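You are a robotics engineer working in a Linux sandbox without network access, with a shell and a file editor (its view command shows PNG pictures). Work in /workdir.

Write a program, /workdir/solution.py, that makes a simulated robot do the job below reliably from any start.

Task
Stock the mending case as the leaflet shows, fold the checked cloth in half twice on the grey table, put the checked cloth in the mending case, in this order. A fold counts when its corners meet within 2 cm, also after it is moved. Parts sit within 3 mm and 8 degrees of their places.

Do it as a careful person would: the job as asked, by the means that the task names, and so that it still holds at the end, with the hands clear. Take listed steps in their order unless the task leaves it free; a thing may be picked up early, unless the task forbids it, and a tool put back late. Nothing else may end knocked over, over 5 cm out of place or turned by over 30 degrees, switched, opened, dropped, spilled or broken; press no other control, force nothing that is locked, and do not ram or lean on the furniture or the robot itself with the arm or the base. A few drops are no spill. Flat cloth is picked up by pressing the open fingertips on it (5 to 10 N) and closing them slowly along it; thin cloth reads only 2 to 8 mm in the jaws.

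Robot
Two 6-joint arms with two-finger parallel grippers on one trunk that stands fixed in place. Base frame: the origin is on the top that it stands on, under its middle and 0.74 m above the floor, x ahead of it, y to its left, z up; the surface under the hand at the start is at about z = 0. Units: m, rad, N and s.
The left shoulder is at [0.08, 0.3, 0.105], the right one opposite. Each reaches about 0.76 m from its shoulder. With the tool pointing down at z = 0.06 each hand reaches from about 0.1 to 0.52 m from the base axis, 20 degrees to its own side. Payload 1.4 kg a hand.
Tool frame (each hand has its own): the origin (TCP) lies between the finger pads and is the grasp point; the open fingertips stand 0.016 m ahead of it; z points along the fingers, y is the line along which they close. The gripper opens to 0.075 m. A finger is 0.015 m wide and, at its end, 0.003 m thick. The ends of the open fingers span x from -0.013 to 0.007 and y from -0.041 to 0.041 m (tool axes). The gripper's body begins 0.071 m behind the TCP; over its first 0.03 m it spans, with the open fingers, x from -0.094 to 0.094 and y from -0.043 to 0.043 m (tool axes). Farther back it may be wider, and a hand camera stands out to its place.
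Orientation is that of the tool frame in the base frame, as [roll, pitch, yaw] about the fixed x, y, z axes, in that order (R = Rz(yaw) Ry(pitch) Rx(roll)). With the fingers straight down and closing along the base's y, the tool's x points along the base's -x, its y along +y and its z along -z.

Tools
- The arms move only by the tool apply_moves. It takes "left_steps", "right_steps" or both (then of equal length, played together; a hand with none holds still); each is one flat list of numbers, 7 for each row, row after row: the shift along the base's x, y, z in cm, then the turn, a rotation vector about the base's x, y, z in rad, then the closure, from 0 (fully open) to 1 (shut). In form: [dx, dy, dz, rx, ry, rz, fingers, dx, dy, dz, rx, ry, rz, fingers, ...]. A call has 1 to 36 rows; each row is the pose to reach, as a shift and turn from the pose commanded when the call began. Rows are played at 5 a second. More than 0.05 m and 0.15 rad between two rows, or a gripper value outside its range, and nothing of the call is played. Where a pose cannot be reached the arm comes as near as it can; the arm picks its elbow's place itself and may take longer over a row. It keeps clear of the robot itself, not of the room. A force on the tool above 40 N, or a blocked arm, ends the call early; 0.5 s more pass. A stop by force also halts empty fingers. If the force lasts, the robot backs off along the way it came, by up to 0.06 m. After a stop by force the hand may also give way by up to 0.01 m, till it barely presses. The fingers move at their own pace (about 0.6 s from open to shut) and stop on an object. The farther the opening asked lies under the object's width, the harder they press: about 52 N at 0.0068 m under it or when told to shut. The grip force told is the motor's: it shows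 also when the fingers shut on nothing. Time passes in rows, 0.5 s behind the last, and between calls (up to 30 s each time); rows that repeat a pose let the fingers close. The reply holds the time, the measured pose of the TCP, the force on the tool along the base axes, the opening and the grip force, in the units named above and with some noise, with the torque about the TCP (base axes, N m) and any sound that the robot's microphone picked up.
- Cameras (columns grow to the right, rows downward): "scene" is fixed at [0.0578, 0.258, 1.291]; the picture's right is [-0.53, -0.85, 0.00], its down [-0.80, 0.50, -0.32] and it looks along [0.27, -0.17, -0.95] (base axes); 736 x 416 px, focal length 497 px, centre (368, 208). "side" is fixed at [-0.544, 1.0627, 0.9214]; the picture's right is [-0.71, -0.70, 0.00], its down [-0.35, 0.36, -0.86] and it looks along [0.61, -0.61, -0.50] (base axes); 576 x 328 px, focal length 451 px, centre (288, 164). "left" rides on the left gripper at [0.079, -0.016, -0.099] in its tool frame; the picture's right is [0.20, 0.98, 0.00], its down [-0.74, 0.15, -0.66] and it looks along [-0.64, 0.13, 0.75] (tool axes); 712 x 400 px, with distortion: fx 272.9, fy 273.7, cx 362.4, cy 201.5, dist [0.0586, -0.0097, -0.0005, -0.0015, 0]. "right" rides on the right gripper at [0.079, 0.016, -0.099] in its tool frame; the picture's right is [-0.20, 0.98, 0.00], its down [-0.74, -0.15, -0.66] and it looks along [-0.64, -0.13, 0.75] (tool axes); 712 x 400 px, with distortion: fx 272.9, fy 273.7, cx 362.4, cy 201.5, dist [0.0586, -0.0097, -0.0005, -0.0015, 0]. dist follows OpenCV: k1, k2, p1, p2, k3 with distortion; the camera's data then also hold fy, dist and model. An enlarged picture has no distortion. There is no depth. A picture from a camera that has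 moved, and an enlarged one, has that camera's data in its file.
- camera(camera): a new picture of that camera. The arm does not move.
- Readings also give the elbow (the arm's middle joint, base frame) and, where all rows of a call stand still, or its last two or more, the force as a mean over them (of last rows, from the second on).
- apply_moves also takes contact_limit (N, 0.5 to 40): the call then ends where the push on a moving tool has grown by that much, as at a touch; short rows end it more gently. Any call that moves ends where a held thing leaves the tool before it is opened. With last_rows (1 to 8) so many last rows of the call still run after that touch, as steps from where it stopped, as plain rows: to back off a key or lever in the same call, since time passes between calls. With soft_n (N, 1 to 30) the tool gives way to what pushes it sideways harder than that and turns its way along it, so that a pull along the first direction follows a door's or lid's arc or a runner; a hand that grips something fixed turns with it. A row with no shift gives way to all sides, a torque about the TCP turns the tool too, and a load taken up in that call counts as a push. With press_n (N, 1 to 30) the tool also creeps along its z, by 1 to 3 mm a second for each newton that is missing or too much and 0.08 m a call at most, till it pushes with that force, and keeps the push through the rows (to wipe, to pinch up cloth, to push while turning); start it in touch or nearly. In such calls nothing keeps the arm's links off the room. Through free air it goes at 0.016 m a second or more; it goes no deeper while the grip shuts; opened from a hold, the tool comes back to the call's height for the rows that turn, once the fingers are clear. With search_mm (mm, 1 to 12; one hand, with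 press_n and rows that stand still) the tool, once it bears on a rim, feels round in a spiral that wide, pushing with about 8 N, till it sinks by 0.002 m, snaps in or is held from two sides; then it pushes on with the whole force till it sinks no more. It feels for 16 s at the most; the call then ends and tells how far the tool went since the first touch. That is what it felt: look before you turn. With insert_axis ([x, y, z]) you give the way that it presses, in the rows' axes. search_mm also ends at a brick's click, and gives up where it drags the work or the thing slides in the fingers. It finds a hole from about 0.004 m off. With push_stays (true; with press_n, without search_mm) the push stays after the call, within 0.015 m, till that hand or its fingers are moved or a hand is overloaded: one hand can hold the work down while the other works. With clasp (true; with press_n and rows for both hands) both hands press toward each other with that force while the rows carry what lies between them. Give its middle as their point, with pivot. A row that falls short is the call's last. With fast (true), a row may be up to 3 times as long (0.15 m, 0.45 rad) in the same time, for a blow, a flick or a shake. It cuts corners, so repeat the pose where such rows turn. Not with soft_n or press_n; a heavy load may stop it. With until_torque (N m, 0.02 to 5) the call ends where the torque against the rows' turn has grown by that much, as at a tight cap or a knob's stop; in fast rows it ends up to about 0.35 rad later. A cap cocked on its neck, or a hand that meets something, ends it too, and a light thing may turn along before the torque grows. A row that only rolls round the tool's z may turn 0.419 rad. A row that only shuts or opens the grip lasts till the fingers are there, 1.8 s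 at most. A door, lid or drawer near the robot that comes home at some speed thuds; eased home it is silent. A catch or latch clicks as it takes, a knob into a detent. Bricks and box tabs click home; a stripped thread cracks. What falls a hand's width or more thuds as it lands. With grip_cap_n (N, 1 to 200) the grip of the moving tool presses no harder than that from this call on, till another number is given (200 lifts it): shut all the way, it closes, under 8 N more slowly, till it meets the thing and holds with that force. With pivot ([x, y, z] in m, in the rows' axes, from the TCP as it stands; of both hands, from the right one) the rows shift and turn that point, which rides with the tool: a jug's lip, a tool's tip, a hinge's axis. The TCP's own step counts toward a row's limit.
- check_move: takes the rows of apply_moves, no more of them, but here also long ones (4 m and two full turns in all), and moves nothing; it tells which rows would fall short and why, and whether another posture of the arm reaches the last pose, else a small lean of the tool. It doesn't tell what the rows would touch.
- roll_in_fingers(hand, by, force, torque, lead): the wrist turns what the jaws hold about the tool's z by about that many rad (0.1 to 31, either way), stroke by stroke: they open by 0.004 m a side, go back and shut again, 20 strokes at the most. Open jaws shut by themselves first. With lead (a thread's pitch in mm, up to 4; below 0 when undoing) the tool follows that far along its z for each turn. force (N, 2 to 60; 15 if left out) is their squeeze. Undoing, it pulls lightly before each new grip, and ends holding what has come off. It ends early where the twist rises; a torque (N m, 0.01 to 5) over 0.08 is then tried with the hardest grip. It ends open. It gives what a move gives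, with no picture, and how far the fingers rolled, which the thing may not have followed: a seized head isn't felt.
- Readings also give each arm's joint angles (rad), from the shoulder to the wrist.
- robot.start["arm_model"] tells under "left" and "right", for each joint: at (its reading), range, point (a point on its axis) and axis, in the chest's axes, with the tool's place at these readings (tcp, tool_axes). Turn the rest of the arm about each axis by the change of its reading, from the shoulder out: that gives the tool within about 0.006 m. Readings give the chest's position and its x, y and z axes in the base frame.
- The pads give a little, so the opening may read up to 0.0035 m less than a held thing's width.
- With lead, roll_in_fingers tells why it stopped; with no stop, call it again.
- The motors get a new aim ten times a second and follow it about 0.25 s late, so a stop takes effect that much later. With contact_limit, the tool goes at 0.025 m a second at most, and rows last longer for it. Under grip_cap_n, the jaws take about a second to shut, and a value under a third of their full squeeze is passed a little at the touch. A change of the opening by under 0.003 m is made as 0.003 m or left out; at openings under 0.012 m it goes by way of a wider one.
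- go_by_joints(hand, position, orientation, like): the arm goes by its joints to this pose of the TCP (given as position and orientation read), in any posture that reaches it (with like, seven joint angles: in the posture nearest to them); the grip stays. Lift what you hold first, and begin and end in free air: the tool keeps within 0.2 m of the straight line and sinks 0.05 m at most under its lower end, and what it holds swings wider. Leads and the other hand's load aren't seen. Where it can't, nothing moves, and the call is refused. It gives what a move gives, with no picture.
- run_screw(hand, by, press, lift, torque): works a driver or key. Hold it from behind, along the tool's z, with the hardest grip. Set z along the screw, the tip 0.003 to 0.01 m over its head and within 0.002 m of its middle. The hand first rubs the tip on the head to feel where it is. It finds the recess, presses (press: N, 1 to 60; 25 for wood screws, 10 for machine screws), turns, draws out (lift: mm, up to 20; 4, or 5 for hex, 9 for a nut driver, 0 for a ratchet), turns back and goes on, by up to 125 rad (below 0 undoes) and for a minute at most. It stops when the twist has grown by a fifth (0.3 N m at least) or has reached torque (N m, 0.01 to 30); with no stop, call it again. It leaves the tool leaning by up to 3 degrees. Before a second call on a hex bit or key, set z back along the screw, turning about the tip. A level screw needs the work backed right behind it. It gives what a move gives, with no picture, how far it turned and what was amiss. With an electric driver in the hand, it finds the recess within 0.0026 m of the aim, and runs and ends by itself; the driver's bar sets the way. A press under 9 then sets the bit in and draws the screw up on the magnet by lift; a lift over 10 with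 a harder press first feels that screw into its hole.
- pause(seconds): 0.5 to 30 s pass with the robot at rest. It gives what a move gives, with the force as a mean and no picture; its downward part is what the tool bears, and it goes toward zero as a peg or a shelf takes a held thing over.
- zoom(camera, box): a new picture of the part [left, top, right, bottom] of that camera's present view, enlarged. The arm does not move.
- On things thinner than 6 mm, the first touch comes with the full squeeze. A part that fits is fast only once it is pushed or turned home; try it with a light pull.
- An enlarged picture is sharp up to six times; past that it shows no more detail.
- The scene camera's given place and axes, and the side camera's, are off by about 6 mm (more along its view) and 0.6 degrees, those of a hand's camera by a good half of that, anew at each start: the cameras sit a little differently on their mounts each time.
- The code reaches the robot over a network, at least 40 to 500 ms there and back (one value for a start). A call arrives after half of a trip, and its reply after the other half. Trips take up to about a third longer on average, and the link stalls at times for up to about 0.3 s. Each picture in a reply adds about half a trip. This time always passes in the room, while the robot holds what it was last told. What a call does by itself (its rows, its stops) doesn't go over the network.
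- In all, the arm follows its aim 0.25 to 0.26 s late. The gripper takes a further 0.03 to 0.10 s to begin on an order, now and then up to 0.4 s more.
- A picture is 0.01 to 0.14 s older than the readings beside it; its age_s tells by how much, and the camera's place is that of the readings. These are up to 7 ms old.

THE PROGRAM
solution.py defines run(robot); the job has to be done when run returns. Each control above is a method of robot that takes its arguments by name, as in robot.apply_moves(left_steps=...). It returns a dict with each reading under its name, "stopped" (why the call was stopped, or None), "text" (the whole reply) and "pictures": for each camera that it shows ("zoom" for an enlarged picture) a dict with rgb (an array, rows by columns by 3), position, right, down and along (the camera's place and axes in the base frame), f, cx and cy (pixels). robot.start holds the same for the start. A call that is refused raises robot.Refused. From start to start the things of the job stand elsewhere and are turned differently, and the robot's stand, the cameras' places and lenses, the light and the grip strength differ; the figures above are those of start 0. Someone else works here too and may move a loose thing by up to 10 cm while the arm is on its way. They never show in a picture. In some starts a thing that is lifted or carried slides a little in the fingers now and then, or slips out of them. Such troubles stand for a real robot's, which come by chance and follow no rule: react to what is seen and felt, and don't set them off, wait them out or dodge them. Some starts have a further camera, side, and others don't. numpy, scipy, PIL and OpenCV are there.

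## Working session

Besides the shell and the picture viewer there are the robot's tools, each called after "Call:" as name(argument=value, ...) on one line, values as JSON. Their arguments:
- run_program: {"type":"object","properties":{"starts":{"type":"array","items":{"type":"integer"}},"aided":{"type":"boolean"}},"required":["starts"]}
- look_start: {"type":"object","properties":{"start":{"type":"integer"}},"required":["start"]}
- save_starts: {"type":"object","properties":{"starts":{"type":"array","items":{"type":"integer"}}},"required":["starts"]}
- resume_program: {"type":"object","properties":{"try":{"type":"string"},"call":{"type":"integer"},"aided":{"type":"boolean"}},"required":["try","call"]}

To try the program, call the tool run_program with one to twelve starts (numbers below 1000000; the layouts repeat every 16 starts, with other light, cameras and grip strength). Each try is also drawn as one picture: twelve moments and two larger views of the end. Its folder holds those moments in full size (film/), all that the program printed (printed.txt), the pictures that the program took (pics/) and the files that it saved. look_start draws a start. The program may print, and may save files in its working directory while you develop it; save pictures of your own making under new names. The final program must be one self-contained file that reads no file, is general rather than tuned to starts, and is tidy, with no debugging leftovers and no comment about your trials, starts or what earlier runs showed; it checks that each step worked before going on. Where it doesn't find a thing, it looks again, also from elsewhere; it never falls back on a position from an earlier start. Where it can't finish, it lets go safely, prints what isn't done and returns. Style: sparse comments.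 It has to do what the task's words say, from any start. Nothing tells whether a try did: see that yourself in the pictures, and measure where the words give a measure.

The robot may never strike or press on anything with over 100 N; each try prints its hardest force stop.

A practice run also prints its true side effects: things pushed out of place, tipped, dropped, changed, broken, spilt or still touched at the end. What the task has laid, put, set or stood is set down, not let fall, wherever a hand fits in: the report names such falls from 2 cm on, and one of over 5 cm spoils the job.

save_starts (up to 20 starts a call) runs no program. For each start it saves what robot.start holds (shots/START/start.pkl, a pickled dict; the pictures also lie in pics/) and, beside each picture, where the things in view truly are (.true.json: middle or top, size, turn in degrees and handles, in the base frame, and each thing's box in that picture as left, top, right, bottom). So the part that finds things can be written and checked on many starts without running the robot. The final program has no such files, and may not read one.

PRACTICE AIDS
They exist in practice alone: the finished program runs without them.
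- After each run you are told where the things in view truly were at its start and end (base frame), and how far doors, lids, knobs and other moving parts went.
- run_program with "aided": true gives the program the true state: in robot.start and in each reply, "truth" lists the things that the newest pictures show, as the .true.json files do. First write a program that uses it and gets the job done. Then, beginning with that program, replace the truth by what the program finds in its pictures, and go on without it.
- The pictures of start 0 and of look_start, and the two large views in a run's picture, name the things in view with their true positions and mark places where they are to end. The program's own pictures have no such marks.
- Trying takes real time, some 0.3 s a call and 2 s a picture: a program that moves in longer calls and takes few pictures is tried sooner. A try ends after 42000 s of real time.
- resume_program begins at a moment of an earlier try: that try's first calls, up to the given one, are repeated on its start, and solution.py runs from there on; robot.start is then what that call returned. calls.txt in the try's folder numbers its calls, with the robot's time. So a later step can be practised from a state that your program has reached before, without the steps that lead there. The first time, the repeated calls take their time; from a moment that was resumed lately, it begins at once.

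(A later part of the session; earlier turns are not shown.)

```bash
cd /workdir && ./lg 094_start9 "now|sheet" | sed -n 2,22p | cut -d' ' -f3- | cut -c1-140; python3 wv.py "094_start9" 3 520 "(who=='leave' and cam=='right' or who=='see_corners' and cam!='left' and n>45) and n<125"
```

```text
slide [0.3 0.0552 0. ] -0.4422 left right [0.33 0.16 0.35 0.16] [0.33 -0.08 0.25 -0.05] expect sheet [300. 55.] 0.00 [348. 341.] 0.92
cloth sheet [302. 55.] 0.08 [345. 338.] 0.92 | 125,204,2 157,-125,1 487,-99,1 455,233,1 | max 0 0.003 1.0
now pressed 118,210,2 150,-119,1 480,-93,1 448,239,1 | 433,223,-3 466,-77,-0
now shut 136,215,2 168,-117,1 467,-92,1 435,234,2 | 434,223,-3 467,-78,-0
now hanging 462,265,34 470,-68,27 462,-76,335 460,245,341 | 460,236,336 461,-64,333
now trailing 438,262,1 443,-71,2 275,-79,160 276,247,165 | 275,236,162 275,-66,159
now aimed 437,263,1 443,-71,2 361,-82,63 362,248,64 | 362,238,61 361,-67,62
now aimed 438,263,1 443,-71,2 393,-66,40 401,261,38 | 400,251,34 394,-52,39
now down 441,263,1 441,-71,1 407,-68,10 417,260,12 | 415,249,9 409,-53,9
now wide 441,263,1 441,-71,2 441,-65,6 433,258,4 | 433,246,11 424,-52,12
now open 441,263,1 441,-71,2 441,-65,6 433,258,4 | 434,248,37 425,-53,41
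now flat 440,263,1 441,-71,1 442,-65,4 439,259,3 | 423,248,2 417,-56,3
cloth sheet [368. 91.] 0.02 [175. 335.] 0.92 | 03:-1,-4 z1,3 12:1,6 z2,5 | max 6 0.018 0.53
slide [0.28 0.0202 0. ] -1.5929 left right [0.37 0.21 0.4 0.02] [0.37 -0.03 0.16 0.02] expect sheet [280. 20.] -1.57 [175. 335.] 0.92
cloth sheet [287. 21.] 0.08 [341. 179.] 0.90 | 03:-4,2 z1,3 12:7,1 z2,5 | max 7 0.018 0.53
now pressed 463,-45,1 129,-57,2 136,-57,5 459,-45,3 | 431,86,-0 444,-23,2
now shut 450,-43,2 150,-55,2 162,-67,2 457,-40,10 | 434,88,-0 449,-21,3
now down 280,-44,14 257,-29,2 274,-57,1 283,-42,24 | 268,82,12 278,-20,14
now wide 272,-49,20 252,-27,1 270,-58,1 255,-48,26 | 257,78,12 268,-20,10
now open 270,-50,18 253,-30,1 271,-58,1 244,-53,14 | 251,82,33 259,-24,32
now open 269,-52,13 267,-29,1 285,-58,1 254,-53,10 | 264,81,33 274,-22,32
9
```

View /workdir/v/a.png

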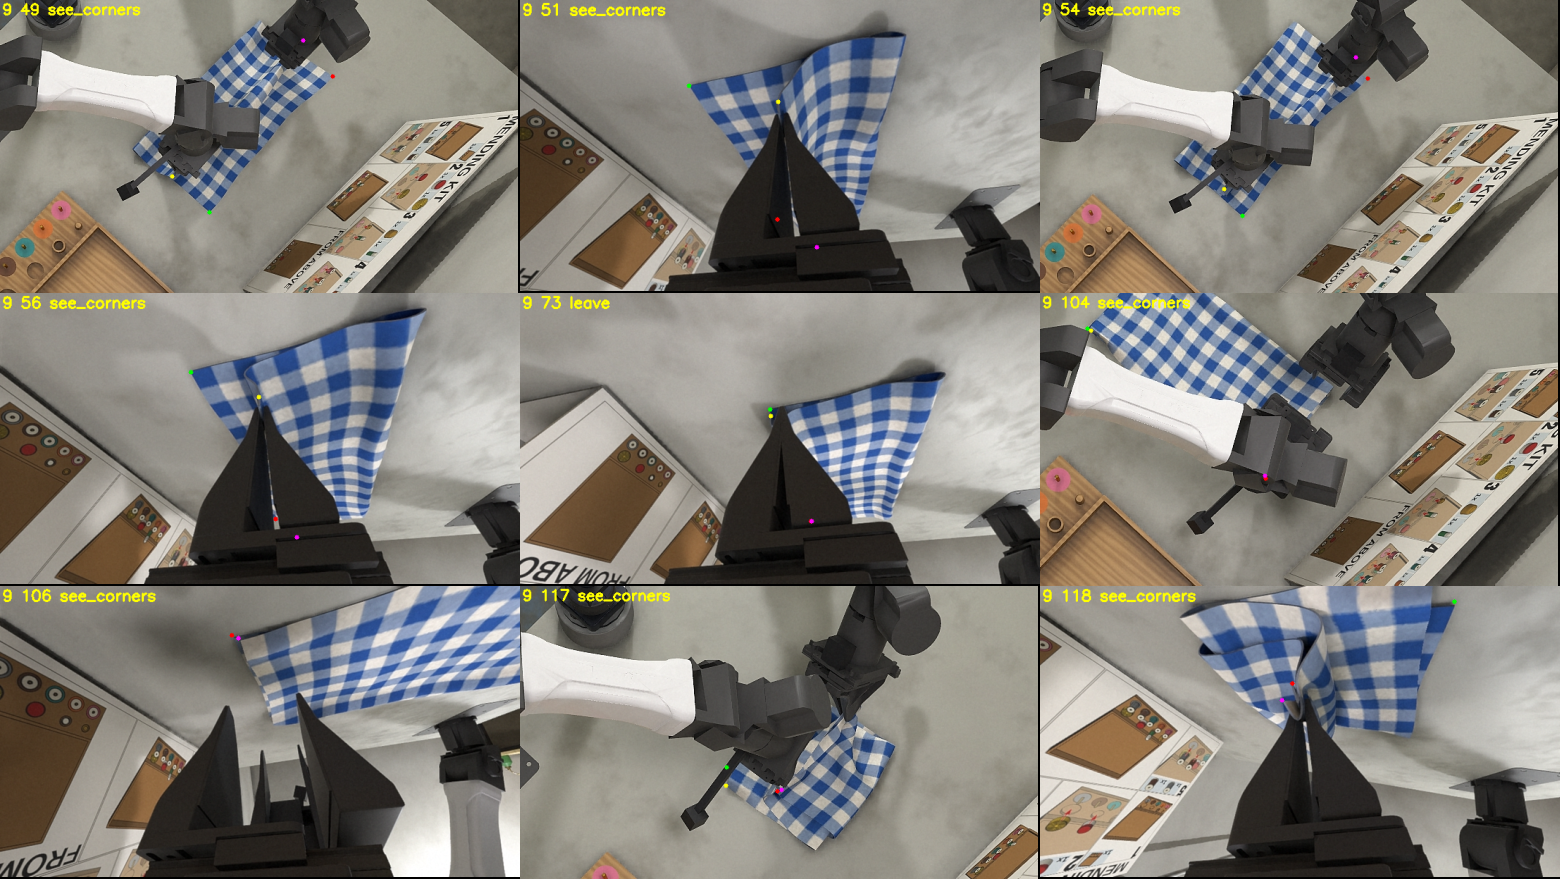

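```bash
cd /workdir && cat > e.py <<'EOF'
from ed import *
sub('7_cloth.py',"np.linspace(opening, .012, 10)[1:], np.zeros(8)]","np.linspace(opening, .012, 10)[1:], np.full(8, T['shut'])]")
sub('7_cloth.py',"T = dict(","T = dict(shut=0, ")
EOF
python3 e.py; cat > x/c15.py <<'EOF'

def run(robot):
  try:
    f,rig=resume(robot); T.update(now=1); k=int(round((f.tray[1,3]+.392)/.05)); T.update(VAR[k%len(VAR)]); dev('VAR',VAR[k%len(VAR)])
    fold=FirstFold(rig,f.sheet); fold.within_reach(.75); f.sheet=fold.make(f.beside); f.survey(); save_state(f,rig,'fold1')
    f.fold(SecondFold); save_state(f,rig,'fold2')
  except Exception as e: dev('CRASH',repr(e),[(x.name,x.lineno) for x in traceback.extract_tb(e.__traceback__)])
EOF
echo "VAR=[dict(shut=.001,skew=.003),dict(stretch=0,skew=.003),dict(shut=.001,stretch=0,skew=.003)]" > x/var.py; python3 rb.py "094_start[294],094_start45" ready1 x/var.py x/c15.py
```

```text
094_start2:ready1:22 094_start45:ready1:26 094_start9:ready1:22 2134 lines
```

Call:
resume_program(try="094_start2", call=22, aided=true)

```text
start 2: the program ran to its end; ended at 243 s after 128 calls; force stops 0; side effects: none; picture: runs/095_start2/film.png
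truly, at the start (base frame, m): cotton spool middle [0.306, -0.59, 0.017], turned 42.0 degrees; cotton spool middle [0.118, -0.582, 0.017], turned -128.0 degrees; cotton spool middle [0.396, -0.587, 0.017], turned -150.0 degrees; cotton spool middle [-0.015, -0.398, 0.017], turned 23.0 degrees; cotton spool middle [0.114, -0.524, 0.017], turned 66.0 degrees; pin pot middle [0.403, -0.642, 0.013], turned 72.0 degrees; thimble middle [0.24, -0.616, 0.011], turned 137.0 degrees; needle tube middle [0.537, -0.478, 0.031], turned -17.0 degrees; tape measure middle [0.127, -0.659, 0.008], turned 171.0 degrees; checked cloth middle [0.277, -0.04, 0.001], its own corners [[0.059, 0.07, 0.002], [0.166, -0.246, 0.001], [0.483, -0.146, 0.001], [0.377, 0.17, 0.001]], 100% lying open; grey table top [0.298, -0.17, 0.0], turned -90.0 degrees; mending case top [0.391, -0.392, 0.005], turned -90.0 degrees; mending case middle [0.348, -0.392, 0.017], turned -90.0 degrees; mending kit leaflet middle [0.613, -0.023, 0.143], turned -88.0 degrees
truly, at the end (base frame, m): cotton spool middle [0.306, -0.59, 0.017], turned 42.0 degrees; cotton spool middle [0.118, -0.582, 0.017], turned -128.0 degrees; cotton spool middle [0.396, -0.587, 0.017], turned -150.0 degrees; cotton spool middle [-0.015, -0.398, 0.017], turned 23.0 degrees; cotton spool middle [0.114, -0.524, 0.017], turned 66.0 degrees; pin pot middle [0.403, -0.642, 0.013], turned 72.0 degrees; thimble middle [0.24, -0.616, 0.011], turned 137.0 degrees; needle tube middle [0.537, -0.478, 0.031], turned -17.0 degrees; tape measure middle [0.127, -0.659, 0.008], turned 171.0 degrees; checked cloth middle [0.33, 0.002, 0.005], its own corners [[0.265, -0.089, 0.012], [0.263, -0.078, 0.001], [0.263, -0.09, 0.001], [0.259,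 -0.091, 0.003]], 27% lying open; grey table top [0.298, -0.17, 0.0], turned -90.0 degrees; mending case top [0.391, -0.392, 0.005], turned -90.0 degrees; mending case middle [0.348, -0.392, 0.017], turned -90.0 degrees; mending kit leaflet middle [0.613, -0.023, 0.143], turned -88.0 degrees
```

Call:
resume_program(try="094_start9", call=22, aided=true)

```text
start 9: the program ran to its end; ended at 280 s after 127 calls; force stops 0; side effects: none; picture: runs/096_start9/film.png
truly, at the start (base frame, m): cotton spool middle [0.367, -0.557, 0.017], turned -92.0 degrees; cotton spool middle [0.422, -0.606, 0.017], turned 103.0 degrees; cotton spool middle [0.454, -0.67, 0.017], turned 170.0 degrees; cotton spool middle [0.14, -0.508, 0.017], turned 2.0 degrees; cotton spool middle [0.188, -0.489, 0.017], turned 12.0 degrees; pin pot middle [0.661, -0.443, 0.013], turned 84.0 degrees; thimble middle [0.395, -0.515, 0.011], turned 91.0 degrees; needle tube middle [0.45, -0.559, 0.031], turned -173.0 degrees; tape measure middle [0.298, -0.525, 0.008], turned -175.0 degrees; checked cloth middle [0.336, 0.042, 0.001], its own corners [[0.105, 0.118, 0.002], [0.256, -0.179, 0.001], [0.555, -0.034, 0.001], [0.404, 0.264, 0.001]], 100% lying open; grey table top [0.348, -0.12, 0.0], turned -90.0 degrees; mending case top [0.441, -0.342, 0.005], turned -90.0 degrees; mending kit leaflet middle [0.66, 0.069, 0.143], turned -92.0 degrees; mending case middle [0.398, -0.342, 0.017], turned -90.0 degrees
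truly, at the end (base frame, m): cotton spool middle [0.367, -0.557, 0.017], turned -92.0 degrees; cotton spool middle [0.422, -0.606, 0.017], turned 103.0 degrees; cotton spool middle [0.454, -0.67, 0.017], turned 170.0 degrees; cotton spool middle [0.14, -0.508, 0.017], turned 2.0 degrees; cotton spool middle [0.188, -0.489, 0.017], turned 12.0 degrees; pin pot middle [0.661, -0.443, 0.013], turned 84.0 degrees; thimble middle [0.395, -0.515, 0.011], turned 91.0 degrees; needle tube middle [0.45, -0.559, 0.031], turned -173.0 degrees; tape measure middle [0.298, -0.525, 0.008], turned -175.0 degrees; checked cloth middle [0.357, 0.034, 0.004], its own corners [[0.298, -0.066, 0.01], [0.293, -0.036, 0.001], [0.308, -0.059, 0.001], [0.284, -0.067, 0.01]], 30% lying open; grey table top [0.348, -0.12, 0.0], turned -90.0 degrees; mending case top [0.441, -0.342, 0.005], turned -90.0 degrees; mending case middle [0.398, -0.342, 0.017], turned -90.0 degrees; mending kit leaflet middle [0.66, 0.069, 0.143], turned -92.0 degrees
```

Call:
resume_program(try="094_start45", call=26, aided=true)

```text
start 45: the program ran to its end; ended at 258 s after 129 calls; force stops 0; side effects: none; picture: runs/097_start45/film.png
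truly, at the start (base frame, m): cotton spool middle [0.056, -0.473, 0.017], turned -27.0 degrees; cotton spool middle [0.288, -0.62, 0.017], turned 107.0 degrees; cotton spool middle [0.468, -0.498, 0.017], turned 150.0 degrees; cotton spool middle [0.14, -0.47, 0.017], turned 128.0 degrees; cotton spool middle [0.198, -0.545, 0.017], turned -156.0 degrees; pin pot middle [0.396, -0.567, 0.013], turned 113.0 degrees; thimble middle [0.585, -0.343, 0.011], turned 150.0 degrees; needle tube middle [0.487, -0.581, 0.031], turned -117.0 degrees; tape measure middle [0.256, -0.475, 0.008], turned 70.0 degrees; checked cloth middle [0.334, 0.066, 0.001], its own corners [[0.168, 0.244, 0.002], [0.159, -0.089, 0.001], [0.491, -0.105, 0.001], [0.5, 0.229, 0.001]], 100% lying open; grey table top [0.298, -0.07, 0.0], turned -90.0 degrees; mending case top [0.391, -0.292, 0.005], turned -90.0 degrees; mending kit leaflet middle [0.613, 0.055, 0.143], turned -87.0 degrees
truly, at the end (base frame, m): cotton spool middle [0.056, -0.473, 0.017], turned -27.0 degrees; cotton spool middle [0.288, -0.62, 0.017], turned 107.0 degrees; cotton spool middle [0.468, -0.498, 0.017], turned 150.0 degrees; pin pot middle [0.396, -0.567, 0.013], turned 113.0 degrees; thimble middle [0.585, -0.343, 0.011], turned 150.0 degrees; needle tube middle [0.487, -0.581, 0.031], turned -117.0 degrees; tape measure middle [0.256, -0.475, 0.008], turned 70.0 degrees; checked cloth middle [0.344, 0.081, 0.005], its own corners [[0.286, -0.016, 0.012], [0.294, -0.007, 0.001], [0.293, -0.017, 0.001], [0.276, -0.015, 0.014]], 27% lying open; grey table top [0.298, -0.07, 0.0], turned -90.0 degrees; mending case top [0.391, -0.292, 0.005], turned -90.0 degrees; mending case middle [0.348, -0.292, 0.017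], turned -90.0 degrees; mending kit leaflet middle [0.613, 0.055, 0.143], turned -87.0 degrees
```

```bash
cd /workdir && ./lc 3; grep -h " move r" runs/095*/log.txt | sed -n '8,9p' | cut -c1-150
```

```text
== 095_start2
VAR {'shut': 0.001, 'skew': 0.003}
corner r pinch 2:-4,-0,1
now shut 132,192,2 158,-141,1 458,-124,1 431,203,1 | 431,192,-2 459,-108,2
GAP 2.2 2.8
now down 432,250,1 440,-83,2 425,-83,8 411,244,11 | 411,233,8 426,-66,10
now wide 432,250,1 440,-83,2 439,-82,5 422,244,6 | 427,233,10 442,-62,13
now open 432,250,1 440,-83,2 439,-82,5 422,244,6 | 428,234,34 443,-63,41
now flat 432,251,1 439,-84,1 450,-82,3 424,244,3 | 418,234,2 434,-67,5
sheet 0.92 03:-3,-6 z1,4 12:10,2 z1,1 | max 10
corner r pinch 0:-2,-5,1 3:-9,-2,4
now shut 461,-60,2 145,-79,1 146,-90,1 453,-62,24 | 436,63,0 450,-38,5
GAP 9.0 2.8
corner r make 1:-5,9,1 2:-3,-1,1
held r0:28,1,7 r3:13,4,-18 gaps 9.2 3.1
now down 290,-57,12 262,-53,1 263,-64,1 276,-57,38 | 277,63,13 287,-29,15
now wide 278,-58,25 249,-51,1 248,-63,2 254,-61,29 | 265,59,12 279,-28,15
now open 264,-59,26 240,-55,1 239,-67,1 246,-62,29 | 258,65,33 266,-36,32
now open 258,-65,12 256,-56,1 255,-68,1 252,-68,4 | 271,64,31 283,-33,33
now open 272,-66,12 270,-55,1 270,-67,1 266,-68,3 | 278,66,32 289,-45,33
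sheet 0.92 @262,-87 3:-6,-2,-9 2:-2,-1,-11 1:-2,11,-11 | max 15
== 096_start9
VAR {'stretch': 0, 'skew': 0.003}
corner r pinch 2:-2,3,1
now shut 139,216,2 169,-116,1 469,-92,1 437,234,2 | 436,222,-3 468,-77,-0
GAP 2.0 2.7
now down 443,260,1 434,-73,2 419,-69,11 420,255,13 | 418,243,9 419,-54,10
now wide 444,260,1 434,-74,2 440,-69,2 436,257,4 | 435,240,10 435,-52,12
now open 444,260,1 434,-74,2 440,-69,2 436,257,4 | 436,243,37 436,-54,42
now flat 443,260,1 434,-74,1 448,-68,1 441,258,3 | 426,242,2 427,-55,5
sheet 0.93 03:-2,-3 z1,3 12:12,6 z1,1 | max 13
corner r pinch 0:2,-1,1 3:-1,1,3
now shut 447,-45,2 145,-53,1 157,-76,1 454,-42,10 | 434,85,-0 445,-22,3
GAP 3.2 4.1
corner r make 1:-4,25,1 2:9,4,1
held r0:24,-1,6 r3:18,-7,-1 gaps 3.2 3.7
now down 284,-49,13 260,-29,1 273,-54,1 287,-47,23 | 273,73,16 282,-24,13
now wide 280,-55,18 258,-30,1 272,-55,1 261,-57,22 | 259,70,11 274,-24,9
now open 278,-56,18 258,-30,1 272,-55,1 253,-59,14 | 255,75,34 262,-27,32
now open 277,-58,12 272,-29,1 287,-54,1 263,-60,10 | 268,75,33 278,-24,33
now open 291,-60,10 286,-30,1 301,-53,1 277,-61,10 | 273,75,32 286,-36,31
sheet 0.92 @296,-57 3:-14,-1,0 2:10,7,-9 1:-5,30,-9 | max 33
== 097_start45
VAR {'shut': 0.001, 'stretch': 0, 'skew': 0.003}
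corner r pinch 2:-0,2,1
now shut 159,246,2 158,-88,1 459,-92,1 455,235,3 | 455,224,-2 458,-78,-1
GAP 2.7 2.7
now down 431,285,1 437,-49,2 419,-46,10 409,277,11 | 410,267,9 419,-31,9
now wide 431,285,1 437,-49,2 437,-46,4 420,278,5 | 426,267,10 435,-29,14
now open 431,285,1 437,-49,2 437,-46,4 420,278,5 | 428,267,36 437,-29,45
now flat 429,285,1 437,-49,1 446,-46,3 422,278,2 | 417,268,3 427,-32,4
sheet 0.91 03:-3,-6 z1,3 12:9,3 z1,1 | max 9
corner r pinch 0:3,-1,1 3:-3,2,3
now shut 450,-32,1 146,-25,1 146,-32,1 445,-29,10 | 444,97,1 443,-10,2
GAP 3.2 9.0
corner r make 1:3,8,2 2:4,1,1
held r0:24,-6,11 r3:16,-4,0 gaps 3.4 8.8
now down 288,-13,12 265,-14,1 267,-24,1 276,-13,20 | 271,107,15 276,8,12
now wide 271,-18,23 261,-15,1 259,-25,1 259,-18,24 | 259,103,14 265,11,10
now open 267,-17,21 258,-14,1 257,-24,1 248,-16,20 | 251,107,33 257,7,34
now open 265,-21,13 273,-15,1 272,-25,1 259,-17,18 | 263,109,35 273,9,31
now open 279,-23,12 287,-14,1 286,-24,1 269,-22,14 | 270,109,35 280,-5,32
sheet 0.88 @287,-14 3:-10,1,2 2:7,-1,-11 1:8,9,-11 | max 23
19 71s     move r 17 {'grip_cap_n': 200} [ 460.6 -109.5   17.4] F [-4.2, -0.7, 8.0] gap 0.0028 10.3
21 74s     move r 9  [ 463.5 -108.3   20.5] F [3.1, 0.1, 0.5] gap 0.0028 10.0
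```

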